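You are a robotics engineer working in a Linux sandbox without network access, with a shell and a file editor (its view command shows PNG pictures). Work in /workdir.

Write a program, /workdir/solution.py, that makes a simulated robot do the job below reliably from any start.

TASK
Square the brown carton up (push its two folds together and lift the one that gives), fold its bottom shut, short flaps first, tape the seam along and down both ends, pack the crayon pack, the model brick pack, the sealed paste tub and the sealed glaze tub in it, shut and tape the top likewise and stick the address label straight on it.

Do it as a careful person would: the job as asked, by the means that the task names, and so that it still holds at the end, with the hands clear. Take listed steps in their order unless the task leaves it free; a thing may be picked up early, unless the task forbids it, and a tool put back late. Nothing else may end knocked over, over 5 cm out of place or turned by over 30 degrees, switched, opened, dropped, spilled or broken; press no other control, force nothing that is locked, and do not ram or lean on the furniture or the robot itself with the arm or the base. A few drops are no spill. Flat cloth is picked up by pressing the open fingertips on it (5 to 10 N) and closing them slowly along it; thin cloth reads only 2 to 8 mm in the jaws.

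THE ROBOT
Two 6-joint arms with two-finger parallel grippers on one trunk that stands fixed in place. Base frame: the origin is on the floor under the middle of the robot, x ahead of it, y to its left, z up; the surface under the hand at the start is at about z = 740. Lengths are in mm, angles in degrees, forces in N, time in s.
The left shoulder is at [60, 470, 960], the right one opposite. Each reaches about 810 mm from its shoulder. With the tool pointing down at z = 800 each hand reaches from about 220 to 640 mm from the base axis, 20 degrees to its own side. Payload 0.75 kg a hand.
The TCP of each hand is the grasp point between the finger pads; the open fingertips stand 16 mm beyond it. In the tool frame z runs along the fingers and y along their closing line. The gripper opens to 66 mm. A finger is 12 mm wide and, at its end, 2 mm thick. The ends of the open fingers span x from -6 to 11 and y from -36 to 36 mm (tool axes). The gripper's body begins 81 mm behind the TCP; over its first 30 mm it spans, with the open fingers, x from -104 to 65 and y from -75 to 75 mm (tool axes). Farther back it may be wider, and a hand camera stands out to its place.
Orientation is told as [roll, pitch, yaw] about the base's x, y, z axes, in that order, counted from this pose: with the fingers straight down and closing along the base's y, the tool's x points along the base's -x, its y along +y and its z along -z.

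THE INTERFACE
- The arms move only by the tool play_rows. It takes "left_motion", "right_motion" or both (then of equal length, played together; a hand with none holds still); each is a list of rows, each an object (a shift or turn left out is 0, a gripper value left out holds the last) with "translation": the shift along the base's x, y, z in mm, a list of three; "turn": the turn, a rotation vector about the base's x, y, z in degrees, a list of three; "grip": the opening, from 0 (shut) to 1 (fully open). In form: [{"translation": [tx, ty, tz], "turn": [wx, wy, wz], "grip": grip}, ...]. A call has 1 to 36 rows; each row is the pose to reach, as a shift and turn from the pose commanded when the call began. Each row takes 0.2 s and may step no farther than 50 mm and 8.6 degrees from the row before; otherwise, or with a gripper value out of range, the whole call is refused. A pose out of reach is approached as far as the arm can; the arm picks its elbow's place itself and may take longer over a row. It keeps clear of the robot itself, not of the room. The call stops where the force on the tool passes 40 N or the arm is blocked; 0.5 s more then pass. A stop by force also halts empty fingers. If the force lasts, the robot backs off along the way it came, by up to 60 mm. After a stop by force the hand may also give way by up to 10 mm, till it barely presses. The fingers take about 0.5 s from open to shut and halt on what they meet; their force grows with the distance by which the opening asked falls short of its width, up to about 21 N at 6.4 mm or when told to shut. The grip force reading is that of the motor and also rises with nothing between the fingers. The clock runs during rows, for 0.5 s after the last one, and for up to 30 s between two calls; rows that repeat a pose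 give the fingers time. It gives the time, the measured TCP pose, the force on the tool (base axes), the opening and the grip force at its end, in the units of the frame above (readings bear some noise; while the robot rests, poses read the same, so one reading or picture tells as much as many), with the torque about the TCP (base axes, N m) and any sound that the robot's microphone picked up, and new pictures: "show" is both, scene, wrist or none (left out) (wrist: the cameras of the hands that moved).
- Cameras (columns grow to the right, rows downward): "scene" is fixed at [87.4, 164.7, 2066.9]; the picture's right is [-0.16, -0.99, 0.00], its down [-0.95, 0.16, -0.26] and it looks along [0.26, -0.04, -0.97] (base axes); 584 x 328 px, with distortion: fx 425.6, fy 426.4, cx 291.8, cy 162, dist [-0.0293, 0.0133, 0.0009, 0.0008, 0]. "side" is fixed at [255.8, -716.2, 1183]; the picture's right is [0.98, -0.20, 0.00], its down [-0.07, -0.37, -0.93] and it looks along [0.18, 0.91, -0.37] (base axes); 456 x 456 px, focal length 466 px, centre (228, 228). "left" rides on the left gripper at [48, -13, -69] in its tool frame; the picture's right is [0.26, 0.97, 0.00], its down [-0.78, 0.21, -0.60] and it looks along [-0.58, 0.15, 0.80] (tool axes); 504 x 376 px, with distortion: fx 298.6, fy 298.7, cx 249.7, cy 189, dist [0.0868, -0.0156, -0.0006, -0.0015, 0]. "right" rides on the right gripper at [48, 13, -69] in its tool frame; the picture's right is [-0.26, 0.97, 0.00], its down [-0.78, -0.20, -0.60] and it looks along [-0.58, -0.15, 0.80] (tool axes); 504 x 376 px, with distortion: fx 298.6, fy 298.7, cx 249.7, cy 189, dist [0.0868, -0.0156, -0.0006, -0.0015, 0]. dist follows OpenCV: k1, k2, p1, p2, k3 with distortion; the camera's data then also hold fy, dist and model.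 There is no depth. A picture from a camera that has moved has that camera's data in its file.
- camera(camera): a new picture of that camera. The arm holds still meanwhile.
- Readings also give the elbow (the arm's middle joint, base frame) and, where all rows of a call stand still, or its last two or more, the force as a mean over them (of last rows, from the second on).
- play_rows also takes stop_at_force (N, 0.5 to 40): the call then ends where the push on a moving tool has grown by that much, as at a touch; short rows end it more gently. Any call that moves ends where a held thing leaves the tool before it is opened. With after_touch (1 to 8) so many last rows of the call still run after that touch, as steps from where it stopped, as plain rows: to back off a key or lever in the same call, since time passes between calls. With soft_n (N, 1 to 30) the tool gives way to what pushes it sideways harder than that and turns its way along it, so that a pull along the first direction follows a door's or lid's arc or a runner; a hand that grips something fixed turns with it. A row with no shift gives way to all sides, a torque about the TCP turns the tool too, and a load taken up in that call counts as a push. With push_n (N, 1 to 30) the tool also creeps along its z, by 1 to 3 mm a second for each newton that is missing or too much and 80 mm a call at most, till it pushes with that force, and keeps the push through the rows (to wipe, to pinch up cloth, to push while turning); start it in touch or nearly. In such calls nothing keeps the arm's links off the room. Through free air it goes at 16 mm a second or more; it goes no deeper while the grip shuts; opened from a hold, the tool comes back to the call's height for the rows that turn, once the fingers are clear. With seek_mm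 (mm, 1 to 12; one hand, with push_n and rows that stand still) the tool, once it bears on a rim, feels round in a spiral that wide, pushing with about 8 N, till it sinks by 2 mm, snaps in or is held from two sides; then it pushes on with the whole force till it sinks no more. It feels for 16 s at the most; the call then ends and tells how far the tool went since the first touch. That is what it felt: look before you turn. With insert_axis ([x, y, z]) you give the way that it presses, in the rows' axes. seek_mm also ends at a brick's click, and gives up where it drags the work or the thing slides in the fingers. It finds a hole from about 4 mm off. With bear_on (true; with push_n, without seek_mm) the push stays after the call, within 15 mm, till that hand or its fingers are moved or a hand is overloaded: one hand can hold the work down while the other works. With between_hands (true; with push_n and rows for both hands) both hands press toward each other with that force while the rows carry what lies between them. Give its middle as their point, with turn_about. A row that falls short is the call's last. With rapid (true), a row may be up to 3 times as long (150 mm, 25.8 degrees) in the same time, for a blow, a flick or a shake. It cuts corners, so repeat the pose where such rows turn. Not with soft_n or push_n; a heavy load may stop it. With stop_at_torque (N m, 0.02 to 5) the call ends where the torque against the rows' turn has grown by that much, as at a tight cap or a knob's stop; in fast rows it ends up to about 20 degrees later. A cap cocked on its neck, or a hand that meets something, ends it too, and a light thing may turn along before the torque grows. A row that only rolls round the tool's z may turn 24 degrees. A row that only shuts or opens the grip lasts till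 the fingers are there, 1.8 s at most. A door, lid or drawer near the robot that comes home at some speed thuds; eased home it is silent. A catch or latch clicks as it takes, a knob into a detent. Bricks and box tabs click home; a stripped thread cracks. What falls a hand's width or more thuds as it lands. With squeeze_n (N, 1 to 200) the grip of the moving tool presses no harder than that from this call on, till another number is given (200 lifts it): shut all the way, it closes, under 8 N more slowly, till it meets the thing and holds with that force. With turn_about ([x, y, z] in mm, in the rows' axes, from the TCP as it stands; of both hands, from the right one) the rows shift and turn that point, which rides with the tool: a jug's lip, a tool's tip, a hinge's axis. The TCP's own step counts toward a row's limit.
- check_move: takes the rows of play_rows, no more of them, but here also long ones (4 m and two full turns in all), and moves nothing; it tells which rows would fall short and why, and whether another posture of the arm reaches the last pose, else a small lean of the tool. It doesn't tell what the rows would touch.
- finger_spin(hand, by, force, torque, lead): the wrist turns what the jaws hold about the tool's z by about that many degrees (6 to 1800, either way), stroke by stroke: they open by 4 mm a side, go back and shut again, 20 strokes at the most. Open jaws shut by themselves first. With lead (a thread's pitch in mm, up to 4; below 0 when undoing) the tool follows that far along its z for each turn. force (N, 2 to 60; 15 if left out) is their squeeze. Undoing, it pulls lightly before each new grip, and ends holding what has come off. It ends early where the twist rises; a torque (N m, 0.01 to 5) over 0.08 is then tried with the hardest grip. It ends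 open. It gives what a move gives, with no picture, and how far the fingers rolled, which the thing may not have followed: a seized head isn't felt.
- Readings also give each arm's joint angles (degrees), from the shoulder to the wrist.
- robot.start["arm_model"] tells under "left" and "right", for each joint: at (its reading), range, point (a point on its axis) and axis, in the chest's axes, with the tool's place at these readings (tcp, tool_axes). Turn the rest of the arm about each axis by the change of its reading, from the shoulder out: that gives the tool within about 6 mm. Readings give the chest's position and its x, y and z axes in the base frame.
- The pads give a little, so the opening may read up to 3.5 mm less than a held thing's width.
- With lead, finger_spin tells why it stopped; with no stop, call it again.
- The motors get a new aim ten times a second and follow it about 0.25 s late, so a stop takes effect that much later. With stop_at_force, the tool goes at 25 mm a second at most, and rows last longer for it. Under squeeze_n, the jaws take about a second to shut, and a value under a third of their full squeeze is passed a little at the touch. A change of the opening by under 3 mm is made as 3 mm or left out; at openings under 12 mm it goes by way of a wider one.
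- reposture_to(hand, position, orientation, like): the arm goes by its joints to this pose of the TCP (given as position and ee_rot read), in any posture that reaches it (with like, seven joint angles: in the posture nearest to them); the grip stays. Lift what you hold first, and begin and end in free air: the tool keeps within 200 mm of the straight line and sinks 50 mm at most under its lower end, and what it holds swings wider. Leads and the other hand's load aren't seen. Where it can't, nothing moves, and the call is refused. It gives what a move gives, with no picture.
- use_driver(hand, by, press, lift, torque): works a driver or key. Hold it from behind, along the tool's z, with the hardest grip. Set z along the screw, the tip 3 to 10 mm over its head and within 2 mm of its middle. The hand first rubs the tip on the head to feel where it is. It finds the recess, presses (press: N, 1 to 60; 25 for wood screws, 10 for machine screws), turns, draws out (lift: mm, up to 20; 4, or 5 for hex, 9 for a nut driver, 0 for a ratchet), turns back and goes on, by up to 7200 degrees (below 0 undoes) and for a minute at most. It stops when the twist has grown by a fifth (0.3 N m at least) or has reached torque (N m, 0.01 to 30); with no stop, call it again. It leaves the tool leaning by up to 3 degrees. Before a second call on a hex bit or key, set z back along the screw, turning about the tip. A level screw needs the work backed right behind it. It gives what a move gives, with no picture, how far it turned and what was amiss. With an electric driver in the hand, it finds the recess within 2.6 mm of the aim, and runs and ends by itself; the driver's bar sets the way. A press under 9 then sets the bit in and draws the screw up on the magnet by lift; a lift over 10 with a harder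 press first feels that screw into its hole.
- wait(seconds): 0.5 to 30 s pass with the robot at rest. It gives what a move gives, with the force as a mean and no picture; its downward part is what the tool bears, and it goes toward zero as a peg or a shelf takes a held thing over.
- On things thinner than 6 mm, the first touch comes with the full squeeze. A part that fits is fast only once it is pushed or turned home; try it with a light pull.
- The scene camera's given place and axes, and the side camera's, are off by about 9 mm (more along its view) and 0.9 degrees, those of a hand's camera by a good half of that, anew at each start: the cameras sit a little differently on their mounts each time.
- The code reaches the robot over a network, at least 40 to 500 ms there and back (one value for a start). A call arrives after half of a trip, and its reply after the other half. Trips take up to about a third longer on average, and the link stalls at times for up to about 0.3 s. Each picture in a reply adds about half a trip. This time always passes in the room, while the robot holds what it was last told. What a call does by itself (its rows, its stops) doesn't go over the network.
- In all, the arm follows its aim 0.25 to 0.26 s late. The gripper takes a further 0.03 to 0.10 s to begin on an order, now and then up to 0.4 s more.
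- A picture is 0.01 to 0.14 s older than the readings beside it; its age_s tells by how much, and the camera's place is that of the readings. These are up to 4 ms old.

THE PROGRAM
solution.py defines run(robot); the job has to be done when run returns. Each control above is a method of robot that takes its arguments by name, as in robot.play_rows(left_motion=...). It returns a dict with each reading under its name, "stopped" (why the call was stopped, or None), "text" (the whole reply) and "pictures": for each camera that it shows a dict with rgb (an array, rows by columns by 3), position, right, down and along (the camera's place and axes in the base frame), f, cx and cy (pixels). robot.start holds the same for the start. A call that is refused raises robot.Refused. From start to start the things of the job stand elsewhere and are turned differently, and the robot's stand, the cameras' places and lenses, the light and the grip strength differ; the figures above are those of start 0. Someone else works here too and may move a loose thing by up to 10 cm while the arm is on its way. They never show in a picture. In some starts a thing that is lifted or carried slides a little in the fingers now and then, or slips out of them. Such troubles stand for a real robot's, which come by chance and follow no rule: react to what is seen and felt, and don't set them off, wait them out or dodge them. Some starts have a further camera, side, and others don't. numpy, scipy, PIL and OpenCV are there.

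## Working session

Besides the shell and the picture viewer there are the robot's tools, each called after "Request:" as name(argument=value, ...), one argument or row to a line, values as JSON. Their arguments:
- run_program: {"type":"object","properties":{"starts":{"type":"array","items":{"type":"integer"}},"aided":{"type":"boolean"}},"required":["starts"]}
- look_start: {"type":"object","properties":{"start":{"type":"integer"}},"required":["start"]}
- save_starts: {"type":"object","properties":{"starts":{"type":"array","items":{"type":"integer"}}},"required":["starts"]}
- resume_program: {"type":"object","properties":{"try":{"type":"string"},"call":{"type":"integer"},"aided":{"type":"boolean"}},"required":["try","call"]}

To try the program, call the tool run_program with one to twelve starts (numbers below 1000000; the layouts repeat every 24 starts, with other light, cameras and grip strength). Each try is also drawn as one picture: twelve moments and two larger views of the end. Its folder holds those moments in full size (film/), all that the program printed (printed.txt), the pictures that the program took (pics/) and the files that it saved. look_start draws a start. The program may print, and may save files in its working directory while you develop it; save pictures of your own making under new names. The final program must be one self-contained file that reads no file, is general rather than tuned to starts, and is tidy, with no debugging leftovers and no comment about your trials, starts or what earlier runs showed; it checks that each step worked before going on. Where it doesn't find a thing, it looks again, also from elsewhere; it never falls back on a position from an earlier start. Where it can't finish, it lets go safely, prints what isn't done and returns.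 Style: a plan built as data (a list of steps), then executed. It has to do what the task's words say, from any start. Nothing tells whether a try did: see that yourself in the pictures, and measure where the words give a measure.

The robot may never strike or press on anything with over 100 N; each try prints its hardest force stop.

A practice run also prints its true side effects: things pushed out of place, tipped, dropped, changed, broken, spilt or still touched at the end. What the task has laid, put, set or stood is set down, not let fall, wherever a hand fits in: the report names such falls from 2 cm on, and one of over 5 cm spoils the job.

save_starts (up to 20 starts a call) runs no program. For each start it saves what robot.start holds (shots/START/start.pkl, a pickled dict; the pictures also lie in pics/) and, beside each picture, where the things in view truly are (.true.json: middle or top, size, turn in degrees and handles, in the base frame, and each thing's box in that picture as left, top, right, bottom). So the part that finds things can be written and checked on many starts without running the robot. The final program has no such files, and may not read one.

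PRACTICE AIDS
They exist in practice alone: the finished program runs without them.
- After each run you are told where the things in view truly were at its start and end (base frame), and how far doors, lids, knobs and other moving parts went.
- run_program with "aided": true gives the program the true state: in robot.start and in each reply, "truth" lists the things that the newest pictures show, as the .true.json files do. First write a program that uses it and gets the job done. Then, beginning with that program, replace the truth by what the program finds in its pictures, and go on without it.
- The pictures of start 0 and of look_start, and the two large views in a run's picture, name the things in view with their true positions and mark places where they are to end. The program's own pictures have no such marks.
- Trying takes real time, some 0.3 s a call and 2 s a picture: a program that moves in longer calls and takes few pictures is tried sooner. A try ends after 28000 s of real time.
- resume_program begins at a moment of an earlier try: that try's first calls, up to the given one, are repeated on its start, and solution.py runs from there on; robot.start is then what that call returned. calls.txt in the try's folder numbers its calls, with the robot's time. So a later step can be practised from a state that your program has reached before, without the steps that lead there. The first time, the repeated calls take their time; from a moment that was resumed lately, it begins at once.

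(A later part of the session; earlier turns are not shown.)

```bash
cd /workdir && cat src/moves.py src/plan.py
```

```text
from world import *

# ---------------------------------------------------------------- the manoeuvres, as lists of moves in the frame of what they work on


class Move:
    """Poses, forces and openings for the left and the right hand; None leaves one as it is."""

    def __init__(self, poses, push=(None, None), gaps=(None, None), **how):
        self.poses, self.push, self.gaps, self.how = poses, push, gaps, how


def one(side, pose, push=None, gap=None, **how):
    return Move(*[(None, value) if side > 0 else (value, None) for value in (pose, push, gap)], **how)


def both(pose, push=None, gap=None, right=None, **how):
    """The left hand's move, and the same turned half round for the right hand."""
    return Move((pose, Pose(R=rz(180)) @ (right or pose)), (push, None if push is None else rz(180) @ push), (gap, gap), **how)


def each(left, right):
    """The left hand's part of some moves, together with the right hand's part of others."""
    return [Move((a.poses[0], b.poses[1]), (a.push[0], b.push[1]), a.gaps, **a.how) for a, b in zip(left, right)]


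def cos(angle):
    return np.cos(np.radians(angle))


def stride(first, last, most):
    return np.linspace(first, last, int(abs(last - first) / most) + 2)[1:]


LEFT, RIGHT, NONE, SQUARE = -1, 1, np.zeros(3), Carton(Pose())


def on_flap(wall, angle, out, reach):
    return SQUARE.flap(wall, 'top', angle)([0, out, reach])


def into_flap(wall, angle):
    return -SQUARE.flap(wall, 'top', angle).R[:, 1]


def finger_at(place, R, toward, gap, x=2.8):
    """The pose that brings the end of one finger, the one on the side toward, to this place."""
    return tip_at(place, R, x, np.sign(R[:, 1] @ toward) * gap / 2)


def press_flat(height, force=0.0, **how):
    """Frame: on the table under the flat carton's middle, x toward its top flaps."""
    hands = [tip_at([-35, y, z + height], tilt(bearing, 12), 7.7) for y, z, bearing in ((125, 9, -45), (-125, 12.4, 45))]
    return Move(hands, (-force * Z,) * 2, (50, 50), **how)


def crack_moves():
    """Frame: on the table under the middle of the lying front wall. One hand pins that wall's flap, the other lifts the fold."""
    def pin(inward, z, lean=38):
        return finger_at([inward - 126.6, -25, z], tilt(-10, lean, 90), -Z, 5.6)

    def fold(opening, inward, under):
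        return finger_at(A([-100, -110, BOARD]) + rx(-opening) @ [0, inward - 146.6, -under], tilt(65, 40, 90), -Z, 71.6)

    crack = [Move((pin(-8, 90), fold(2, -12, 3.3) + 90 * Z), gaps=(0, 66)),
             Move((pin(-8, 20), fold(2, -12, 3.3) + 15 * Z)),
             Move((pin(-8, 5), fold(2, -10, 7)), speed=25, settle=True),
             one(LEFT, pin(3, 4.5), speed=15), one(LEFT, pin(3, 2), -15 * Z, speed=15, hold=1),
             one(RIGHT, fold(2, 12, 7.5), speed=15)]
    crack += [one(RIGHT, fold(a, 15, 7.5), speed=25) for a in (6, 12, 20, 30)]
    widen = [one(LEFT, pin(12, 2, 48), -12 * Z, speed=20), one(LEFT, pin(12, 2, 48), -28 * Z, hold=1)]
    widen += [one(RIGHT, fold(a, 20, 5), speed=45) for a in range(40, 111, 10)] + [one(RIGHT, fold(110, 20, 5), hold=10)]
    widen += [one(RIGHT, fold(a, 20, 5)) for a in range(95, 34, -15)]
    leave = [Move((pin(12, 7, 48), fold(35, -15, 15)), (NONE, None)), Move((pin(-30, 20, 45), fold(35, -30, 15) + [-15, 0, 45]))]
    return crack, widen, leave


def pinch(flap, lean, roll):
    return flap @ Pose([0, 0, FLAP - 15], ry(180 + lean) @ rz(roll))


def hook_moves(carton):
    """World frame. Takes the lying carton by its upper bottom flap, rocking it up on the far ends of its flaps."""
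    pivot, axis = Pose(carton.flap('front', 'top')([0, BOARD / 2, FLAP])), carton.pose.R[:, 0]
    grips = {a: pivot @ Pose(R=turn(axis * a)) @ pivot.inv() @ pinch(carton.flap('back', 'bottom'), 33, 0) for a in range(0, 29, 7)}
    path = [Pose(grip.p, grips[28].R) + 15 * (1 - a / 28) * Z for a, grip in grips.items()]
    moves = [one(RIGHT, path[0] @ Pose([0, 0, -50]), gap=60), one(RIGHT, path[0], speed=50)]
    return moves + [one(RIGHT, pose, gap=gap) for pose, gap in zip(path[1:], (52, 44, 36, 30))] + [one(RIGHT, path[-1], gap=0, hold=4)]


def shear_moves(opening, held):
    """Frame: the middle of the hanging carton, which stays there; held is the right hand's pose on the far wall."""
    def hands(angle, out):
        carton = Carton(Pose(), angle)
        push = tip_at(carton.flap('left', 'top', 3)([0, out, 30]), tilt(180 + .8 * max(0, 70 - angle), 30, 180))
        return push, carton.wall('front') @ held

    start = [Move((hands(opening, 35)[0], None), gaps=(0, None)), Move((hands(opening, 12)[0], None))]
    push = [Move(hands(angle, 4)) for angle in stride(opening, 30, 12)]
    back = [Move(hands(angle, 4 if angle < 90 else 12)) for angle in stride(30, 90, 12)]
    return start + push, back + [Move((hands(90, 45)[0] + 30 * Z, None))]


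def carry_moves(carton, goal, wall='front', lean=33, roll=180):
    """World frame. Its stages: take the carton by a long flap, bring it to goal, let go."""
    start, end = (pinch(c.flap(wall, 'top'), lean, roll) for c in (carton, carton.at(goal)))
    take = [one(RIGHT, start @ Pose([0, 0, -45]), gap=30), one(RIGHT, start, speed=50, settle=True), one(RIGHT, start, gap=0, hold=4)]
    bring = [one(RIGHT, start + 3 * Z), one(RIGHT, end + 3 * Z, speed=50), one(RIGHT, end, settle=True)]
    return take, bring, [one(RIGHT, end, gap=30, hold=3), one(RIGHT, end @ Pose([0, 0, -50]))]


def short_moves(start=0.0):
    def at(angle, out=4):
        return tip_at(on_flap('left', angle, out, 60 if angle < 80 else 52), tilt(180, 22, 180))

    moves = [both(at(start, 30), gap=60), both(at(start, 14), settle=True)]
    moves += [both(at(a), 7 * into_flap('left', a), speed=50) for a in stride(start + 5, 115, 20)]
    return moves + [both(at(70), NONE, speed=50), both(at(45, 8)), both(at(40, 8) + 25 * Z)]


def crease_moves():
    """Each hand straddles an end wall and squeezes its flap flat against it, so that the flap stays down afterwards."""
    def at(depth, gap, **how):
        hands = [finger_at(on_flap('left', 0, BOARD / 2, -depth), tilt(180, 24, roll), X, 16) for roll in (-90, 90)]
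        return both(hands[0], None, gap, hands[1], **how)

    squeeze = [at(37, gap, hold=2) for gap in (46, 34, 24)] + [at(37, 16, hold=18), at(37, 60, hold=3)]
    return [at(-70, 60), at(-35, 60, settle=True), at(37, 60, speed=30)] + squeeze + [at(-80, 60)]


def on_long_flap(angle, out, reach):
    return tip_at(on_flap('back', angle, out, reach) + (12 - 26 * cos(angle) ** 2) * X, tilt(180, 42 + 4 * cos(angle), -25 * cos(angle) ** 3))


def long_moves(start=0.0):
    moves = [both(on_long_flap(start, 18, 74), gap=0), both(on_long_flap(start, 14, 68), settle=True)]
    moves += [both(on_long_flap(a, 9 * cos(a) + 1, 62 - a / 11), min(4 + a / 6, 9) * into_flap('back', a), speed=40, firm=True) for a in np.linspace(start, 90, 10)[1:]]
    return moves + [both(on_long_flap(91, 1, 52), -16 * Z, hold=10)]


def seam_moves():
    """While the right hand keeps the far flap down, the left one opens astride the seam; and later it leaves."""
    def astride(gap, z, roll=0):
        return finger_at(on_flap('back', 90, BOARD / 2, 42) + [24 + gap * .7, 0, z], tilt(180, 38 - gap / 5, roll), Y, gap + 3, 7.7)

    hold = [one(LEFT, astride(gap, 4, 20), -4 * Z - gap / 28 * Y, gap, speed=30, hold=1) for gap in (0, 22, 44, 66)]
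    hold += [one(LEFT, astride(66, 0), push, speed=20, hold=1) for push in (-6 * Z - 2 * Y, -12 * Z - Y, -24 * Z)]
    hold += [one(RIGHT, Pose(R=rz(180)) @ on_long_flap(91, 1, 52) + [-45, 0, 40], NONE)]
    return hold, [one(LEFT, astride(66, 40) + 10 * X, NONE, speed=40)]


def corner_moves():
    """The left hand holds the carton down beside the gun's lane."""
    def at(z, back=0):
        return tip_at([55, -56, TOP + z], tilt(139, 62), 7.7) @ Pose([0, 0, -back])

    hold = [one(LEFT, at(25, 70), gap=0), one(LEFT, at(12), settle=True), one(LEFT, at(0), -14 * Z, speed=20), one(LEFT, at(0), -26 * Z, hold=1)]
    return hold, [one(LEFT, at(25, 60), NONE, speed=40)]


GUN_GRIP = tip_at([-175, 33.5, -5], ry(2) @ DOWN @ rz(180))
GUN_BALLS = A([(0, 0, z, 14) for z in (-18, 0, 18)] + [(-14, 22, z, 9) for z in (-20, 0, 20)] + [(-45, 12, 0, 30)]
              + [(*point, 32) for point in ring(30, 0, ROLL, 6)] + [(a, 33.5, 0, 19) for a in (-180, -215, -250, -280)], float)
END, DROP = LENGTH / 2 + 12, -46


def roll(grip, along, z, lean, push=None, steer=0, **how):
    """The roller's middle to a place on the seam's line, with the handle leaning ahead by lean."""
    gun = Pose([along, 0, TOP + z], rx(steer) @ ry(lean) @ np.column_stack([-Z, -X, Y]))
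    return one(RIGHT, gun @ grip, push, **how)


def tape_moves(grip):
    """Its stages: near the first end, up that and to the middle of the top, on and down the second end, and away."""
    near = [roll(grip, -175, 30, -45), roll(grip, -160, 18, -55, settle=True), roll(grip, -END - 14, DROP, -55, settle=True)]
    first = [roll(grip, -END, DROP, -55, force * X, speed=15, hold=2) for force in (0, 3, 5, 7)]
    first += [roll(grip, -END, z, lean, 7 * X, speed=20) for z, lean in ((-37, -57), (-27, -60), (-16, -63), (-6, -66), (2, -68))]
    first += [roll(grip, -LENGTH / 2 - 12 * cos(a), 12 * cos(90 - a), lean, push, speed=15)
              for a, lean, push in ((30, -62, 7 * X), (60, -45, 5 * X), (90, -25, 3 * X - 6 * Z))]
    top = [roll(grip, along, 12, lean, X - force * Z, speed=25) for along, lean, force in
           ((-108, -5, 12), (-98, 1, 17), (-70, 1, 18), (-30, 8, 20), (20, 10, 20), (60, 12, 20), (92, 16, 18), (108, 30, 10))]
    first, second = first + top[:3], top[3:]
    second += [roll(grip, END, 9, 38, X - 3 * Z, speed=15), roll(grip, END + 8, -1, 48, NONE, speed=20), roll(grip, END + 6, -8, 78)]
    second += [roll(grip, END, -8, 78, -force * X, speed=15, hold=1) for force in (3, 7)]
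    second += [roll(grip, END, z, lean, -7 * X, steer, speed=20, spin=12) for z, lean, steer in ((-20, 78, 2), (-34, 77, 4), (DROP, 76, 6))]
    cut = [roll(grip, END + 2, DROP, lean, -3 * X, max(0, lean - 50) / 4, speed=20, spin=10) for lean in (60, 50, 44, 38, 32, 26)]
    away = [roll(grip, END + 25, DROP + 5, 30, NONE, speed=30), roll(grip, END + 25, 30, 30), roll(grip, 0, 80, 0)]
    return near, first, second, cut, away


def tumble_moves(carton, goal, hold):
    """World frame. Both hands clamp the end walls at hold and give the carton a quarter turn about its long axis."""
    up = unit((carton.pose.R[2] + goal.R[2]) * [0, 1, 1])

    def clamp(pose, out=0, force=0, **how):
        hands = []
        for end in (1, -1):
            R = axes(-end * X * cos(9) - up * cos(81), np.cross(up, X))
            hands.append(pose @ tip_at([end * (LENGTH / 2 + out), *hold], R @ rz(180 * (R[:, 0] @ up > 0)), 7.7))
        return Move(hands, (-force * pose.R[:, 0], force * pose.R[:, 0]), (50, 50), **how)

    middle = Pose([0, *hold])
    poses = [(carton.pose @ middle).toward(goal @ middle, share) @ middle.inv() for share in np.linspace(0, 1, 7)]
    poses = [pose + max(0, TABLE + 11 - carton.at(pose).corners[:, 2].min()) * Z for pose in poses]
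    moves = [clamp(carton.pose, 25), clamp(carton.pose, 3, settle=True), clamp(carton.pose, 0, 7, speed=20)]
    return moves + [clamp(pose, 0, 7) for pose in poses] + [clamp(goal + -Z, 0, 7, speed=25), clamp(goal, 25, speed=30)]


def spread_moves(start, peak):
    def at(angle, inward=0, reach=62):
        return tip_at(on_flap('back', angle, -4.5 - inward, reach) + 15 * X, tilt(180, 30))

    moves = [both(at(start, 12, 100), gap=0), both(at(start, 12), settle=True)]
    moves += [both(at(a), -6 * into_flap('back', a), speed=40) for a in np.linspace(start, peak, 9)[1:]]
    eased = at(max(peak, -65), 14) if peak < -65 else at(start, 12)
    return moves + [both(at(peak), hold=15), both(eased, NONE, speed=40), both(eased + 80 * Z)]


def raise_moves(start, peak):
    def at(angle, out=0, up=0):
        R = tilt(180, 36)
        return finger_at(on_flap('back', angle, BOARD / 2, FLAP) + [20 + max(angle, 0) / 2.5, out, up] + 12 * R[:, 2], R, Y, 44)

    moves = [both(at(start, 9, 45), gap=44), both(at(start, 9), settle=True), both(at(start), speed=20)]
    moves += [both(at(a), -6 * Y, speed=40) for a in np.linspace(start, peak, 8)[1:]]
    return moves + [both(at(peak - 35), NONE, speed=40), both(at(peak - 35, 0, 50))]


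def peel_moves():
    """Frame: the label's middle on its feeder, x toward the feeder's back."""
    def at(inward, z=0, tip=75):
        return tip_at([inward - 57, 0, z], tilt(0, tip, 90))

    reach = [one(LEFT, at(-45, 70), gap=30), one(LEFT, at(-30, 3)), one(LEFT, at(-8), settle=True), one(LEFT, at(17), speed=25, settle=True), one(LEFT, at(17), gap=0, hold=4)]
    return reach, [one(LEFT, at(0, 6), speed=15), one(LEFT, at(-30, 15), speed=20), one(LEFT, at(-100, 60), speed=40), one(LEFT, at(-100, 150, 65), speed=40)]


LABEL_BALLS = A([(x, y, z, 12) for x in (-26, 2, 30) for y, z in ((0, 30), (-5, 60), (-14, 90), (-22, 105))], float)
LABEL_SIDE = 36


def label_moves(slip=Pose()):
    """The left hand lays the label along the near flap; the right one pins its free end, then presses it on all over."""
    def laying(along, z):
        return tip_at([along, LABEL_SIDE, TOP + z], tilt(180, 65, 90)) @ slip.inv()

    def dab(along, z, push=None, **how):
        return one(RIGHT, tip_at([along, LABEL_SIDE, TOP + z], tilt(0, 22), 7.7), push, **how)

    lay = [one(LEFT, laying(18, 110)), one(LEFT, laying(18, 85), settle=True)]
    lay += [one(LEFT, laying(*at), speed=25) for at in ((18, 62), (26, 45), (36, 25), (40, 10), (40, 4))]
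    pin = [dab(-42, 50, gap=40), dab(-42, 10, settle=True), dab(-42, 0, speed=15), dab(-42, 0, -8 * Z, hold=2)]
    pin += [one(LEFT, laying(40, 7), gap=8, hold=3), one(LEFT, laying(62, 8), speed=15), one(LEFT, laying(110, 12), speed=30), one(LEFT, laying(170, 60))]
    press = [dab(-42, 12, NONE, speed=30)]
    for along in (-21, 0, 22, 46):
        press += [dab(along, 8), dab(along, 0, -8 * Z, speed=15, hold=2), dab(along, 12, NONE, speed=30)]
    return lay, pin, press + [dab(20, 80)]
from job import *

# ---------------------------------------------------------------- the plan


def shut_and_tape(end):
    return [(f'fold the short {end} flaps', [('stand_long_flaps',), ('bring_to_work',), ('stand_long_flaps',), ('fold_short_flaps',)]),
            (f'shut and tape the {end}', [('bring_to_work',), ('fold_long_flaps',), ('fetch_gun',), ('tape',), ('put_back', 'tape gun'), ('check_tape',)])]


PLAN = [('get ready', [('calibrate',), ('survey',)]),
        ('square the carton up', [('line_up',), ('open_up',), ('square_up',)]),
        *shut_and_tape('bottom'),
        ('turn the carton over', [('turn_over',), ('spread_long_flaps',)]),
        *[(f'pack the {name}', [('pack', name)]) for name in ITEMS],
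        *shut_and_tape('top'),
        ('stick the label on', [('peel_label',), ('stick_label',)]),
        ('get the label straight', [('check_label',)]),
        ('clear the hands', [('park',)])]
TRIES = 4


def attempt(job, steps):
    """Works through some steps, and tells whether all of them succeeded."""
    for name, *arguments in steps:
        try:
            job.step(name, *arguments)
        except (Failed, job.robot.Refused) as trouble:
            print(f'{name}: {trouble}')
            return False
    return True


def carry_out(job, plan):
    for number, (_, steps) in enumerate(plan):
        if not any(attempt(job, [('recover',)] * (again > 0) + steps) for again in range(TRIES)):
            any(attempt(job, [('clear_hands',)]) for _ in range(TRIES))
            print('Not done:', '; '.join(what for what, _ in plan[number:]))
            return
    print('The carton is packed, taped and labelled.')


def run(robot):
    carry_out(Job(robot), PLAN)
```

```bash
cd /workdir && cat src/arm.py
```

```text
import re

import cv2
import numpy as np
from scipy.optimize import least_squares
from scipy.spatial.transform import Rotation

A = np.array
X, Y, Z = np.eye(3)
DOWN = np.diag([-1.0, 1.0, -1.0])
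TABLE = 740.0


def unit(v):
    v = np.asarray(v, float)
    return v / np.linalg.norm(v)


def rx(a):
    c, s = np.cos(np.radians(a)), np.sin(np.radians(a))
    return A([[1.0, 0, 0], [0, c, -s], [0, s, c]])


def ry(a):
    c, s = np.cos(np.radians(a)), np.sin(np.radians(a))
    return A([[c, 0, s], [0, 1.0, 0], [-s, 0, c]])


def rz(a):
    c, s = np.cos(np.radians(a)), np.sin(np.radians(a))
    return A([[c, -s, 0], [s, c, 0], [0, 0, 1.0]])


def turn(w):
    return cv2.Rodrigues(np.radians(np.asarray(w, float)))[0]


def turn_of(R):
    return np.degrees(Rotation.from_matrix(R).as_rotvec())


def wrap(a, period=360.0):
    return (a + period / 2) % period - period / 2


class Pose:
    """A place (mm) and three axes (the columns of R)."""

    def __init__(self, p=(0, 0, 0), R=None):
        self.p = np.asarray(p, float)
        self.R = np.eye(3) if R is None else R

    def __matmul__(self, other):
        return Pose(self.p + self.R @ other.p, self.R @ other.R)

    def __call__(self, points):
        return self.p + np.asarray(points, float) @ self.R.T

    def __add__(self, shift):
        return Pose(self.p + np.asarray(shift, float), self.R)

    def inv(self):
        return Pose(-self.R.T @ self.p, self.R.T)

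    def toward(self, other, share):
        return Pose(self.p + (other.p - self.p) * share, turn(turn_of(other.R @ self.R.T) * share) @ self.R)

    def apart(self, other):
        return np.linalg.norm(other.p - self.p), np.linalg.norm(turn_of(other.R @ self.R.T))


def axes(z, y):
    """Tool axes with the fingers along z and the closing line as near to y as may be."""
    z = unit(z)
    y = unit(np.asarray(y, float) - z * (z @ y))
    return np.column_stack([np.cross(y, z), y, z])


def tilt(bearing, angle, roll=0):
    """Tool axes with the fingers tipped from straight down toward a bearing."""
    return rz(bearing) @ ry(-angle) @ DOWN @ rz(roll)


def tip_at(place, R, x=2.8, y=0.0):
    """The pose that brings a point at the fingers' ends to this place."""
    return Pose(A(place, float) - R @ A([x, y, 16]), R)


def bearing_of(v):
    return np.degrees(np.arctan2(v[1], v[0]))


class Failed(Exception):
    pass


class Unreachable(Failed):
    pass


class Stopped(Failed):
    pass


LIMITS = A([[-175, 175], [-104, 70], [8, 178], [-175, 175], [-105, 126], [-175, 175]], float)
UPPER, FORE, HAND = np.hypot(60, 300), 300.0, 199.7
GIVE = A([.69, .16, .15, .7, .5, 6.0])
FRICTION, LOAD_FRICTION = A([.1, .2, .33, .22, .22, 0]), A([0, .6, 0, 0, 0, 0])


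class Arm:
    def __init__(self, name):
        self.name = name
        self.side = 1.0 if name == 'right' else -1.0
        self.shoulder = A([60, -470 * self.side, 960.0])
        self.error = np.zeros(11)
        along = unit([-.5765, -.152 * self.side, .8028])
        self.mount = Pose([48.1, 12.8 * self.side, -69.7], axes(along, np.cross(along, [-.2556 * self.side, .9668, 0])))
        self.q = self.goal = self.aim = None
        self.trim, self.lead, self.drift = np.zeros((3, 6))
        self.gap = 66.0
        self.force = np.zeros(3)
        self.take(None)

    def take(self, name, carried=(), load=None, point=(2.8, 0, 16)):
        """What the hand holds: its balls, its mass and the middle of that, and the point that it presses with (tool axes)."""
        self.holds, self.carried, self.load, self.point = name, A(carried, float).reshape(-1, 4), load, A(point, float)

    def chain(self, q):
        g = self.side
        upper = rz(g * q[0]) @ ry(q[1])
        fore = upper @ ry(q[2])
        elbow = self.shoulder + upper @ A([60, 0, 300.0])
        wrist = elbow + fore[:, 2] * FORE
        rolled = fore @ rz(g * q[3])
        R = rolled @ ry(q[4]) @ rz(g * q[5])
        joints = [g * Z, upper[:, 1], upper[:, 1], g * fore[:, 2], rolled[:, 1], g * R[:, 2]]
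        return Pose(wrist + R[:, 2] * HAND, R), elbow, wrist, joints

    def solve(self, pose, near):
        w = pose.p - pose.R[:, 2] * HAND - self.shoulder
        d = np.linalg.norm(w)
        if not 60 < d < UPPER + FORE - .01:
            raise Unreachable(self.name)
        swing = np.degrees(np.arctan2(w[1], w[0]))
        lean = np.degrees(np.arctan2(np.hypot(w[0], w[1]), w[2]))
        lift = lean - np.degrees(np.arccos((UPPER ** 2 + d * d - FORE ** 2) / (2 * UPPER * d)) + np.arctan2(60, 300))
        fore = lean + np.degrees(np.arccos((FORE ** 2 + d * d - UPPER ** 2) / (2 * FORE * d)))
        M = (rz(swing) @ ry(fore)).T @ pose.R
        bend = np.degrees(np.arccos(np.clip(M[2, 2], -1, 1)))
        roll, spin = np.degrees(np.arctan2([M[1, 2], M[2, 1]], [M[0, 2], -M[2, 0]])) * self.side
        both = [A([swing * self.side, lift, fore - lift, wrap(roll + k), s * bend, wrap(spin + k)])
                for s, k in ((1, 0), (-1, 180))]
        return min(both, key=lambda q: np.abs(q - near)[3:].sum())

    def base(self, error):
        R = turn([error[9], error[10], 0])
        return Pose(self.shoulder - R @ self.shoulder + error[6:9], R)

    def fk(self, q, error=None):
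        error = self.error if error is None else error
        return self.base(error) @ self.chain(q + error[:6])[0]

    def ik(self, pose, near=None):
        near = A([0, 0, 0, 0, 60.0, 0]) if near is None else near
        return self.solve(self.base(self.error).inv() @ pose, near + self.error[:6]) - self.error[:6]

    def sag(self, q, force=np.zeros(3)):
        """How far the joints give under the arm's weight, its load and a force that it exerts."""
        tool, elbow, wrist, joints = self.chain(q)
        loads = [(-7.8 * Z, self.shoulder * .35 + elbow * .65, 1), (-7.4 * Z, elbow * .45 + wrist * .55, 2),
                 (-6.9 * Z, tool([-15, 0, -130]), 5), (-force, tool(self.point), 5)]
        if self.load:
            loads.append((-9.81 * self.load[0] * Z, tool(self.load[1]), 5))
        pivots = A([self.shoulder, self.shoulder, elbow, wrist, wrist, wrist])
        torque = sum((np.cross(at - pivots, f) * joints).sum(1) * (np.arange(6) <= last) for f, at, last in loads)
        return GIVE * torque / 1000

    def motor_aim(self, q, force, drift=0.0):
        """What to command so that the joints get to q, drifting that way (-1 to 1) against their friction."""
        sag = self.sag(q, force)
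        return self.chain(q - sag + (FRICTION + LOAD_FRICTION * np.abs(sag)) * drift + self.trim + self.lead)[0]

    def make_up(self, firm):
        """The shoulder's swing gives way most to a load; a firm arm is aimed off by what it lags."""
        most = -.7 * self.sag(self.goal, self.force)[0] * firm
        self.lead[0] = np.clip(self.lead[0] + self.goal[0] - self.q[0], *sorted((0, most)))

    @property
    def pose(self):
        return self.fk(self.q)

    @property
    def target(self):
        return self.fk(self.goal)


def room(q):
    return np.minimum(q - LIMITS[:, 0], LIMITS[:, 1] - q).min()


class Rig:
    def __init__(self, robot):
        self.robot = robot
        self.L, self.R = Arm('left'), Arm('right')
        self.arms = (self.L, self.R)
        self.stopped, self.sounds = None, ''
        self.read(robot.start)
        for arm in self.arms:
            arm.goal = arm.q
            arm.aim = arm.chain(arm.q - arm.sag(arm.q))[0]

    def read(self, reply):
        self.reply = reply
        for arm in self.arms:
            q = np.delete(A(reply[arm.name + '_joint angles'], float), 2)
            R = Rotation.from_euler('xyz', reply[arm.name + '_ee_rot'], degrees=True).as_matrix() @ DOWN
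            try:
                fine = arm.solve(Pose(reply[arm.name + '_position'], R), q)
            except Unreachable:
                fine = q
            arm.q = fine if np.abs(fine - q).max() < .4 else q
            arm.gap = reply[arm.name + '_finger_gap']

    def sync(self, arm, q, force=None):
        """Command a pose outright, so that the shifts which follow start from a known one."""
        force = arm.force if force is None else force
        aim = arm.motor_aim(q, force) if np.abs(q - arm.q).max() < 12 else None
        arm.goal = q if aim else arm.q
        aim = aim or arm.motor_aim(arm.q, force)
        angles = Rotation.from_matrix(aim.R @ DOWN).as_euler('xyz', degrees=True)
        try:
            self.read(self.robot.reposture_to(hand=arm.name, position=aim.p.tolist(), orientation=angles.tolist(), like=np.insert(arm.goal, 2, 0).tolist()))
        except self.robot.Refused:
            if not self.stopped:
                return
        arm.aim = aim

    def rows_for(self, tracks, hold, forces):
        """Each arm's joint angles, force and motor aim, from where it is on, in steps that the robot accepts."""
        count, rows = max(len(t) for t in tracks.values()), {}
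        for arm, track in tracks.items():
            track = list(track) + [track[-1]] * (count + hold - len(track))
            given = np.vstack([arm.force, forces.get(arm, arm.force)])
            at = np.arange(1, len(track) + 1) / count
            rows[arm], drift = [(arm.goal, arm.force, arm.aim)], np.zeros(6)
            for q, force in zip(track, np.column_stack([np.interp(at, (0, 1), f) for f in given.T])):
                drift = np.clip(drift + (q - rows[arm][-1][0]) / .06, -1, 1)
                rows[arm].append((q, force, arm.motor_aim(q, force, drift)))
            arm.drift = np.where(drift == 0, arm.drift, drift)
        for i in range(count + hold, 0, -1):
            parts = int(max(max(A(r[i - 1][2].apart(r[i][2])) / [44, 7.8]) for r in rows.values())) + 1
            for r in rows.values():
                (q0, _, aim0), (q, force, aim) = r[i - 1:i + 1]
                r[i:i] = [(q0 + (q - q0) * k / parts, force, aim0.toward(aim, k / parts)) for k in range(1, parts)]
        return rows

    def send(self, aims, grips=()):
        call = {}
        for arm, poses in aims.items():
            grip = {'grip': float(np.clip(grips[arm] / 66, 0, 1))} if arm in grips else {}
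            call[arm.name + '_motion'] = [dict(translation=(aim.p - arm.aim.p).tolist(), turn=turn_of(aim.R @ arm.aim.R.T).tolist(), **grip) for aim in poses]
        self.read(self.robot.play_rows(**call))
        for arm, poses in aims.items():
            arm.aim = poses[-1]
        self.stopped = self.reply['stopped']
        self.sounds += ''.join(line for line in self.reply['text'].splitlines() if line.startswith('heard'))

    def take_up_friction(self, arm, track):
        """A loaded, stretched arm's friction would read as a blow if it all came within one call."""
        steps = np.diff([arm.goal] + list(track), axis=0)
        if arm.load and arm.goal[2] < 80 and (steps * steps[0] >= 0)[:, 1:3].all() and steps.any():
            self.send({arm: [arm.motor_aim(arm.goal, arm.force, .9 * np.clip(steps.sum(0) / .06, -1, 1))]})

    def play(self, tracks, grips=(), hold=0, forces=None, persist=4):
        """tracks: each arm's joint angles, row by row; forces: what each is to exert by the end."""
        self.sounds = ''
        for arm, track in tracks.items():
            self.take_up_friction(arm, track)
        rows = self.rows_for(tracks, hold, forces or {})
        done, count = 1, len(rows[arm])
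        while done < count:
            end = min(count, done + 34)
            for arm in rows:
                end = next((i for i in range(done + 1, end) if arm.aim.apart(rows[arm][i][2])[1] > 165), end)
            aims = {}
            for arm in rows:
                arm.goal, arm.force, last = rows[arm][end - 1]
                aims[arm] = [row[2] for row in rows[arm][done:end]] + [last, arm.motor_aim(arm.goal, arm.force)]
            self.send(aims, grips)
            if not self.stopped:
                done = end
            elif persist and self.false_alarm(rows):
                row = re.search(r'in row (\d+)', self.stopped)
                done = min(done + int(row[1]) - 1 if row else end, end - 1)
                for arm in rows:
                    arm.goal, arm.force, _ = rows[arm][done - 1]
                self.resume()
                persist -= 1
            else:
                for arm in self.arms if 'measured one' in self.stopped else rows:
                    arm.force, arm.trim, arm.lead = np.zeros(3), np.zeros(6), np.zeros(6)
                    self.sync(arm, arm.q)
                raise Stopped(self.stopped)

    def resume(self):
        """A stop drops both arms' commands; this takes them up again, the one that presses less first and without its force."""
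        for _ in range(3):
            for arm in sorted(self.arms, key=lambda arm: -arm.force[2]):
                self.sync(arm, arm.goal, arm.force * (arm.force[2] < -5))
            if not self.reply['stopped']:
                break

    def false_alarm(self, arms):
        """A flap that slides along the fingers counts as a thing lost, and a stretched arm's friction reads as a great force."""
        if 'left the tool' in self.stopped:
            return not any(arm.holds and arm.gap < 1 for arm in arms)
        return 'force on the tool' in self.stopped and any(arm.name in self.stopped and arm.q[2] < 85 for arm in arms)

    def tracks(self, paths, speed, spin):
        paths = {arm: list(p) if isinstance(p, (list, tuple)) else [p] for arm, p in paths.items()}
        legs = max(len(p) for p in paths.values())
        paths = {arm: [arm.target] + p + [p[-1]] * (legs - len(p)) for arm, p in paths.items()}
        tracks = {arm: [arm.goal] for arm in paths}
        for i in range(legs):
            n = max(max(d / speed, a / spin) for d, a in (p[i].apart(p[i + 1]) for p in paths.values()))
            n = max(1, int(np.ceil(n * 5)))
            for arm, p in paths.items():
                for k in range(1, n + 1):
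                    q = arm.ik(p[i].toward(p[i + 1], k / n), tracks[arm][-1])
                    if room(q) < 0 or np.abs(q - tracks[arm][-1]).max() > 40:
                        raise Unreachable(f'{arm.name} {q.round()}')
                    tracks[arm].append(q)
        return {arm: t[1:] for arm, t in tracks.items()}

    def move(self, paths, speed=100, spin=25, **options):
        self.play(self.tracks(paths, speed, spin), **options)

    def swing(self, goals, **options):
        """Straight in joint space."""
        n = 1
        for arm, q in goals.items():
            arm.trim = np.zeros(6)
            poses = [arm.fk(arm.goal + (q - arm.goal) * u) for u in np.linspace(0, 1, 11)]
            n = max(n, max(max(d / 30, a / 6) for d, a in (a.apart(b) for a, b in zip(poses, poses[1:]))) * 10)
        n = int(np.ceil(n))
        self.play({arm: [arm.goal + (q - arm.goal) * k / n for k in range(1, n + 1)] for arm, q in goals.items()}, **options)

    def settle(self, *arms, tries=2, within=1.0):
        """Backs each joint off a little and comes up again from the same side, aiming off by what it missed."""
        for _ in range(tries):
            off = [arm for arm in arms if any(A(arm.pose.apart(arm.target)) > [within, .5])]
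            if not off:
                break
            for arm in off:
                arm.trim = np.clip(arm.trim + arm.goal - arm.q, -2, 2)
            self.play({arm: [arm.goal - .2 * np.where(arm.drift < 0, -1, 1)] * 2 + [arm.goal] for arm in off}, hold=1)

    def grip(self, gaps, hold=3, **options):
        self.play({arm: [arm.goal] for arm in gaps}, grips=gaps, hold=hold, **options)
```

```bash
cd /workdir && cat src/eyes.py src/find.py
```

```text
from moves import *

# ---------------------------------------------------------------- getting about, looking, and learning the arms' errors

ARM_SPREAD = A([1, 1, 1, 3, 3, 3, 6, 6, 6, .4, .4])
MOUNT_SPREAD = A([.6, .5, .6, .25, .25, .25])
ROOM = {'table': Block(Pose([600, 0, TABLE - 100]), [1600, 2000, 200]),
        'bench': Block(Pose([-120, 0, 735]), [600, 2000, 200]),
        'trunk': Block(Pose([-200, 0, 1000]), [440, 600, 800]),
        'leaflet': Block(Pose([790, -75, 850], ry(36)), [150, 750, 380]),
        'wall': Block(Pose([400, 722, 1200]), [1600, 200, 1200]),
        'left corner': Block(Pose([950, 620, 900]), [300, 260, 400]),
        'right side': Block(Pose([600, -740, TABLE]), [800, 400, 110])}


def flat_carton(x, y, yaw):
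    return Carton(Pose([x, y, TABLE + 5.9], rz(yaw) @ np.column_stack([Y, Z, X])), 2.0)


def offset_of(pose, other):
    """The nudge that takes other to pose."""
    shift, twist = pose.p - other.p, turn_of(pose.R @ other.R.T)
    return A([shift[0], shift[1], twist[2], shift[2], twist[0], twist[1]])


def follow(arm, path, near, closely):
    track = [arm.ik(path[0], near)]
    for a, b in zip(path, path[1:]):
        count = int(max(A(a.apart(b)) / [15, 4])) + 1 if closely else 1
        for k in range(count):
            track.append(arm.ik(a.toward(b, (k + 1) / count) if closely else b, track[-1]))
    return A(track)


def postures(arm, path, closely=True):
    """The joint angles along a path, for each way of bending the wrist that can follow it."""
    try:
        q = arm.ik(path[0])
        tracks = [follow(arm, path, near, closely) for near in (q, A([*q[:3], wrap(q[3] + 180), -q[4], wrap(q[5] + 180)]))]
    except Unreachable:
        return []
    return [t for t in tracks if min(map(room, t)) > 1 and np.abs(np.diff(t, axis=0)).max(initial=0) < (40 if closely else 100)]


def gaze(arm, at, bearing, rise, distance, roll=0):
    """The hand's pose that shows a place clear of the fingers, from that bearing and angle of rise."""
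    ray = -rz(bearing) @ ry(-rise) @ X
    camera = axes(ray, rz(bearing) @ ry(-rise) @ Z) @ rz(roll) @ rx(-10)
    return Pose(at - ray * distance, camera) @ arm.mount.inv()


class Eyes(Rig):
    def __init__(self, robot):
        super().__init__(robot)
        self.things = {'all on the table': [Block(Pose([600, 0, TABLE]), [800, 1200, 160])]}
        self.room, self.places = dict(ROOM), {}
        self.carton, self.taped = None, False
        self.scene_error = Pose()

    def other(self, arm):
        return self.L if arm is self.R else self.R

    def idle(self):
        return [arm for arm in self.arms if not arm.holds and not arm.force.any()]

    def obstacles(self, without=None):
        return list(self.room.values()) + [block for name, blocks in self.things.items() if name != without for block in blocks]

    def space(self, arm, gap=None, extra=()):
        other = self.other(arm)
        blocks = self.obstacles() + list(extra) + list(self.carton.blocks().values() if self.carton and arm.holds != 'carton' else [])
        return Space(arm, blocks, balls(other, other.goal, other.gap), gap)

    def travel(self, arm, path, gap=None, extra=()):
        """Through free air to the first pose of a path, in a posture that can follow the rest."""
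        tracks = postures(arm, path if isinstance(path, list) else [path])
        if not tracks:
            raise Unreachable(f'the {arm.name} arm cannot reach')
        best = max(tracks, key=lambda t: min(20, *map(room, t)) - np.abs(t[0] - arm.goal).sum() / 100)
        self.go(arm, best[0], gap, extra)

    def go(self, arm, q, gap=None, extra=()):
        other = self.other(arm)
        if self.space(arm, gap).distances(q)[-1] < 12 and other in self.idle():
            self.park(other)
        way = self.space(arm, gap, extra).route(arm.goal, q)
        if gap is not None and abs(gap - arm.gap) > 1.5:
            self.grip({arm: gap})
        for via in way:
            self.swing({arm: via})
        self.sync(arm, q)

    def park(self, *arms):
        for arm in arms or self.idle():
            place = tip_at([290, -430 * arm.side, 1030], tilt(0, 10))
            if arm.target.apart(place)[0] > 60:
                self.travel(arm, place)

    def look(self, arm, at, bearing=None, rise=60, distance=330, margin=35, extra=()):
        """A picture of a place from the reachable spot nearest to the one asked for."""
        bearing = bearing_of(arm.shoulder - at) if bearing is None else bearing
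        space = self.space(arm, None if arm.holds else 66, extra)
        changes = np.random.default_rng(2).normal(size=(900, 4)) * np.linspace(0, 1, 900)[:, None] ** .7
        for change in sorted(changes, key=np.linalg.norm):
            b, r, d, roll = A([bearing, rise, distance, 0]) + change * [25, 12, 45, 50]
            found = [t[0] for t in postures(arm, [gaze(arm, at, b, min(r, 100), d, roll)]) if room(t[0]) > 8 and abs(t[0, 4]) > 8]
            found = [q for q in found if space.clearance(q) > margin]
            if found:
                self.go(arm, min(found, key=lambda q: np.abs(q - arm.goal).sum()), None if arm.holds else 66, extra)
                return self.view(arm)
        raise Unreachable(f'no place for the {arm.name} hand to look from')

    def picture(self, camera):
        reply = self.robot.camera(camera=camera)
        if 'left_position' in reply:
            self.read(reply)
        return reply['pictures'][camera]

    def view(self, arm):
        other, picture = self.other(arm), self.picture(arm.name)
        view = View(picture, arm.pose @ arm.mount)
        for side in (-1, 1):
            view.hide_hull(arm.pose(finger_corners(arm.gap, side)))
        view.hide_balls(*balls(other, other.q, other.gap, load=False))
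        return view

    def overview(self):
        picture = self.picture('scene')
        view = View(picture, Pose(picture['position'], np.column_stack([picture[k] for k in ('right', 'down', 'along')])) @ self.scene_error)
        for arm in self.arms:
            view.hide_balls(*balls(arm, arm.q, arm.gap, load=False))
        return view

    def spot_flat_carton(self, view):
        """Where a card-coloured rectangle of its size fits best on the table."""
        grid = np.stack(np.meshgrid(np.arange(80, 900, 5.), np.arange(-600, 500, 5.), [TABLE + 12], indexing='ij'), -1)[:, :, 0]
        level = ((view.sample(view.tinted('card'), view.project(grid)) * 2. - 1) * view.shows(grid)).astype(np.float32)
        found = []
        for yaw in range(-60, 61, 4):
            within = (np.abs(np.stack(np.meshgrid(*[np.arange(-260, 261, 5.)] * 2, indexing='ij'), -1) @ rz(yaw)[:2, :2]) - [126, 184]).max(-1)
            score = cv2.filter2D(level, -1, np.float32(2 * (within < 0) - 1.) * (within < 20), borderType=cv2.BORDER_CONSTANT)
            found.append((score.max(), *grid.reshape(-1, 3)[score.argmax(), :2], yaw))
        score, *place = max(found)
        return flat_carton(*place) if score > 1800 else None

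    def find_flat_carton(self):
        looks = [self.overview] + [lambda arm=arm, y=y: self.look(arm, A([430, y, TABLE]), rise=75, distance=480, margin=70)
                                   for arm, y in ((self.R, -100), (self.L, 50), (self.R, -250))]
        for look in looks:
            carton = self.spot_flat_carton(look())
            if carton:
                return carton
        raise Failed('the flat carton is not in sight')

    def telling_postures(self, arm, carton, count):
        """Postures to see the carton from, chosen so that together they tell most about the joints' errors."""
        space, chance, choices = self.space(arm, 66), np.random.default_rng(3), []
        for _ in range(3000):
            pose = gaze(arm, carton.pose.p, *chance.uniform([-180, 42, 330, -180], [180, 90, 450, 180]))
            for q in (t[0] for t in postures(arm, [pose])):
                if len(choices) < 70 and room(q) > 14 and abs(q[4]) > 15 and space.clearance(q) > 75:
                    held = pose.inv() @ carton.pose
                    rates = A([offset_of(arm.fk(q, arm.error + e) @ held, carton.pose) for e in np.diag(ARM_SPREAD * .01)]) * 100
                    choices.append((q, rates / [.6, .6, .15, .6, .2, .2]))
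        known, chosen = np.eye(11), []
        for _ in range(min(count, len(choices))):
            q, rates = choices.pop(int(np.argmax([np.linalg.slogdet(known + r @ r.T)[1] for _, r in choices])))
            known += rates @ rates.T
            chosen.append(q)
        order = [arm.goal]
        while chosen:
            order.append(chosen.pop(int(np.argmin([np.abs(q - order[-1]).sum() for q in chosen]))))
        return order[1:]

    def calibrate(self):
        """Learns each arm's joint and base errors from pictures of the flat carton."""
        for arm in self.arms:
            self.sync(arm, arm.q)
        self.park()
        self.grip({arm: 66 for arm in self.arms})
        carton, sightings, mounts = self.find_flat_carton(), [], {}
        for arm in (self.R, self.L):
            seen = []
            for q in self.telling_postures(arm, carton, 9):
                self.go(arm, q)
                picture = self.picture(arm.name)
                seen.append((arm.q, picture, *find_mount(picture, arm.mount, arm.gap)))
            good = [mount.p for _, _, mount, fit in seen if fit.share > .6]
            if len(good) < 3:
                raise Failed('the fingers do not show clearly')
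            mounts[arm] = arm.mount = Pose(np.median(good, 0), arm.mount.R)
            self.park(arm)
            for q, picture, _, _ in seen:
                tool = arm.fk(q)
                view = View(picture, tool @ arm.mount)
                for side in (-1, 1):
                    view.hide_hull(tool(finger_corners(66, side)))
                fits = [Fit([(view.edges('card'), True)], lambda x: carton.at(nudged(carton.pose, x)).shape(), A([26, 26, 5, 12, 3, 3]) * k) for k in (1, .4, 1.8)]
                fit = max(fits, key=lambda f: f.found - .4 * f.shown)
                if fit.share > .6 and fit.found > 90:
                    doubt = 9 * np.linalg.inv(fit.sureness + np.diag(fit.spread ** -2)) + np.diag([.35, .35, .06, .35, .06, .06]) ** 2
                    sightings.append((arm, q, view.pose.inv() @ nudged(carton.pose, fit.x), np.linalg.cholesky(np.linalg.inv(doubt))))
        self.carton = self.adjust(carton, sightings, mounts)
        self.scene_error = self.camera_error(self.overview(), [7, 7, 12, .8, .8, .8])

    def camera_error(self, view, spread):
        """How the camera has to be shifted and turned for the carton to show where it is known to be."""
        def carton(x):
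            return self.carton.at(view.pose @ Pose(x[:3], turn(x[3:])).inv() @ view.pose.inv() @ self.carton.pose)

        fit = Fit([(view.edges('card'), True)], lambda x: carton(x).shape(), spread)
        return Pose(fit.x[:3], turn(fit.x[3:])) if fit.share > .4 else Pose()

    def adjust(self, carton, sightings, mounts):
        """Sets the errors at which all sightings agree on one place of the carton, and gives the carton there."""
        share = {self.L: slice(3, 20), self.R: slice(20, 37)}
        spread = np.r_[100, 100, 30, ARM_SPREAD, MOUNT_SPREAD, ARM_SPREAD, MOUNT_SPREAD]

        def mount(arm, x):
            e = x[share[arm]]
            return Pose(mounts[arm].p + e[11:14], turn(e[14:]) @ mounts[arm].R)

        def misfits(x):
            lying = nudged(carton.pose, x[:3])
            return A([offset_of(arm.fk(q, x[share[arm]][:11]) @ mount(arm, x) @ seen, lying) @ weight for arm, q, seen, weight in sightings])

        while min(sum(s[0] is arm for s in sightings) for arm in self.arms) >= 6:
            x = least_squares(lambda x: np.r_[misfits(x).ravel(), x / spread], np.zeros(37), x_scale=spread).x
            misfit = np.sqrt((misfits(x) ** 2).mean(1))
            self.note('calibration misfits', misfit)
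            if misfit.max() < 2.2:
                for arm in self.arms:
                    arm.error, arm.mount = x[share[arm]][:11], mount(arm, x)
                return carton.at(nudged(carton.pose, x[:3]))
            del sightings[misfit.argmax()]
        raise Failed('the pictures of the flat carton do not agree')
from eyes import *

# ---------------------------------------------------------------- finding the things

SEARCH = [A([x, y, TABLE]) for y in (-380, 280, -50) for x in (400, 620)] + [A([450, y, TABLE]) for y in (-560, 480)]


def best_fit(pairs):
    return max(pairs, key=lambda pair: pair[1].found - .3 * pair[1].shown)


class Finder(Eyes):
    def nearer(self, place):
        return min(self.idle(), key=lambda arm: np.linalg.norm(arm.shoulder - place) + 100 * arm.side)

    def know(self, name, pose):
        self.places[name], self.things[name] = pose, THINGS[name].blocks(pose)

    def glimpse(self, name):
        """Rough poses of a thing: where it was, where the scene camera sees it, and what the hands find."""
        if name in self.places:
            yield self.places[name]
        self.park()
        for spot in [None] + SEARCH:
            view = self.overview() if spot is None else self.look(self.nearer(spot), spot, rise=75, distance=420, margin=60)
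            pose, score = THINGS[name].spot(view)
            if score > .35:
                yield pose

    def find(self, name):
        """Its pose, from two close pictures that agree."""
        body = THINGS[name]
        for pose in self.glimpse(name):
            views = []
            for rise, aside in ((78, 0), (50, 25), (65, -30), (80, 0)):
                middle = pose(body.middle)
                arm = self.nearer(middle)
                view = self.look(arm, middle, bearing_of(arm.shoulder - middle) + aside, rise, 220 + body.size[0])
                seen, score = body.spot(view, pose.p, 170)
                if score < .38:
                    break
                seen, fit = body.fit([view], seen, [5, 5, 4])
                if fit.share < .35:
                    continue
                views = views + [view] if np.linalg.norm(seen.p - pose.p) < 14 else [view]
                pose = seen
                self.know(name, pose)
                if len(views) == 2:
                    if name in ITEMS and body.fit(views, pose, [5, 5, 3, 6])[0].p[2] < body.level - 5:
                        pose = pose + (TABLE - TRAY) * Z
                    self.know(name, body.fit(views, pose, [4, 4, 2])[0])
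                    return self.places[name]
        raise Failed(f'the {name} is not to be found')

    def confirm(self, name, arm):
        """A last picture from just short of a thing: its pose as this hand sees it."""
        pose, fit = THINGS[name].fit([self.view(arm)], self.places[name], [3, 3, 2])
        if fit.share < .3 or fit.found < 12 or pose.apart(self.places[name])[0] > 8:
            raise Failed(f'the {name} is no longer where it was')
        return pose

    def survey(self):
        """Learns where the things stand that the arms have to keep clear of."""
        self.park()
        view = self.overview()
        for name, body in THINGS.items():
            pose, score = body.spot(view)
            if score > .45 and name != 'tape gun':
                self.know(name, body.fit([view], pose, [4, 4, 4])[0])
            else:
                self.find(name)
        frame = Pose([0, 0, TABLE], self.places['crayon pack'].R)
        corners = frame.inv()(np.vstack([self.things[name][0].corners for name in ITEMS]))[:, :2]
        self.things['tray'] = [Block(frame @ Pose([*(corners.max(0) + corners.min(0)) / 2, 4]), [*np.ptp(corners, axis=0) + 22, 8])]
        self.things.pop('all on the table', None)
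        self.push_leaflet_back()

    def push_leaflet_back(self):
        """The leaflet stands behind all the things."""
        points, leaflet = np.vstack([block.rim() for blocks in self.things.values() for block in blocks] + [self.carton.corners]), ROOM['leaflet']
        while leaflet.distance(points) < 10:
            leaflet = Block(leaflet.pose + 5 * X, leaflet.size)
        self.room['leaflet'] = leaflet

    def fit_carton(self, views, guess, spread, opening=0.0, flaps=(), give=0.0):
        """spread: how far its pose may be off; opening and give: how far its opening and the named upper flaps may be."""
        def carton(x):
            pose, x = nudged(guess.pose, x[:len(spread)]), x[len(spread):]
            turned = {**guess.flaps, **{(wall, 'top'): guess.flaps[wall, 'top'] + a for wall, a in zip(flaps, x[1:])}}
            return Carton(pose, guess.opening, turned).opened(guess.opening + x[0])

        fit = Fit([(view.edges('card'), True) for view in views], lambda x: carton(x).shape(guess), [*spread, opening + .01] + [give] * len(flaps))
        return carton(fit.x), fit

    def scan_flap(self, views, carton, wall):
        """The angle of an upper flap, of all that it can have, at which the carton's edges show best."""
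        def worth(angle):
            trial = carton.at(carton.pose)
            trial.set([wall], angle)
            found, shown = support([(view.edges('card'), True) for view in views], *trial.shape(), 2)
            return found - .35 * shown - abs(angle - expected) * .05

        expected = carton.flaps[wall, 'top']
        return max([expected, *np.arange(-98, 91 if wall in LONG else 100, 4.)], key=worth)

    def carton_views(self, aside):
        middle = self.carton.hull.pose.p
        views = [self.look(arm, middle, bearing_of(arm.shoulder - middle) + aside * arm.side, 52, 410) for arm in self.idle()]
        return views + [self.view(arm) for arm in self.arms if arm.force.any() and not arm.holds] + [self.overview()]

    def other_guesses(self):
        """Where else, and how much more or less open, the carton may be."""
        carton = self.carton
        openings = (2, 15, 30, 45, 60) if carton.opening < 70 else carton.opening + A([0, 18, -18]) * (not self.taped)
        shifts = [NONE, *ring(45, 0, count=6), *ring(90, 0, count=10)]
        return [carton.at(carton.pose + shift).opened(opening) for opening in set(openings) for shift in shifts]

    def see_carton(self, flaps=(), spread=(10, 10, 4), opening=2.0):
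        """Brings what is known of the carton up to date, the angles of the named upper flaps included."""
        def refined(carton):
            carton, _ = self.fit_carton(views, carton, spread, opening, flaps, 5)
            for wall in flaps:
                carton.set([wall], self.scan_flap(views, carton, wall))
            return self.fit_carton(views, carton, A(spread) / 3, opening / 2, flaps, 3)

        flaps = () if self.taped else flaps
        for aside in (0, 30, -25):
            views = self.carton_views(aside)
            carton, fit = refined(self.carton)
            if fit.share < (.42 if self.taped else .52):
                rough = best_fit(self.fit_carton(views, guess, [22, 22, 12], 4) for guess in self.other_guesses())
                carton, fit = best_fit([(carton, fit), refined(rough[0])])
            if self.judge(carton, fit):
                moved, self.carton = self.carton.pose.apart(carton.pose)[0], carton
                if moved < 50:
                    return carton
        raise Failed('the carton does not show as expected')

    def judge(self, carton, fit):
        return fit.share > .4 and fit.found > 120

    def gun_grip(self, guess):
        """The right hand's pose on the gun: it may have drooped about the closing line and slid along the pads."""
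        def grip(x):
            return Pose(guess.p + [x[1], x[3], x[2]], ry(x[0]) @ guess.R)

        view, hand = self.view(self.L), self.R.pose
        view.pose = view.pose @ self.camera_error(view, [1, 1, 1, .6, .6, .4])
        _, fit = GUN_HEAD.fit([view], None, [4, 4, 1.5, 1], lambda _, x: hand @ grip(x).inv())
        return grip(fit.x), fit

    def tape_cover(self, view, stations):
        """For each station, a frame on the carton's skin with y across the seam: whether tape lies there, or None where it doesn't show."""
        across = np.r_[-8, 0, 8, -62, -52, 52, 62]
        redness = cv2.GaussianBlur(np.log((view.rgb[..., 0] + 6.) / (view.rgb[..., 2] + 6.)), (0, 0), 1)
        for station in stations:
            points = station(across[:, None] * Y)
            shown, values = view.shows(points), view.sample(redness, view.project(points))
            plain = shown[:3].all() and shown[3:].any() and unit(view.pose.p - station.p) @ station.R[:, 2] > .25
            yield values[:3].min() - np.median(values[3:][shown[3:]]) if plain else None

    def label_slip(self, view):
        """How the label has shifted and turned in the left hand's fingers, in that tool's axes."""
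        def slip(x):
            return Pose([x[0], 0, x[1]], ry(x[2]))

        hand = self.L.pose
        fit = Fit([(view.edges('white'), True)], lambda x: ((hand @ slip(x))(hanging_label(25 + x[3])), []), [4, 4, 4, 10])
        return slip(fit.x), fit

    def see_in_carton(self, name):
        """The pose of a thing in the carton's frame, or None if it isn't there."""
        carton, body = self.carton, THINGS[name]
        rest = Pose([0, 0, carton.pose([0, 0, FLOOR + body.size[2] / 2])[2]])
        for rise in (88, 72):
            view = self.look(self.L, carton.pose.p, rise=rise, distance=300)
            pose, score = body.spot(view, carton.pose.p, 115, rest)
            pose = carton.pose.inv() @ body.fit([view], pose, [4, 4, 4], screens=carton.blocks().values())[0]
            if score > .3 and (np.abs(pose.p[:2]) < [95, 60]).all():
                return pose
        return None
```

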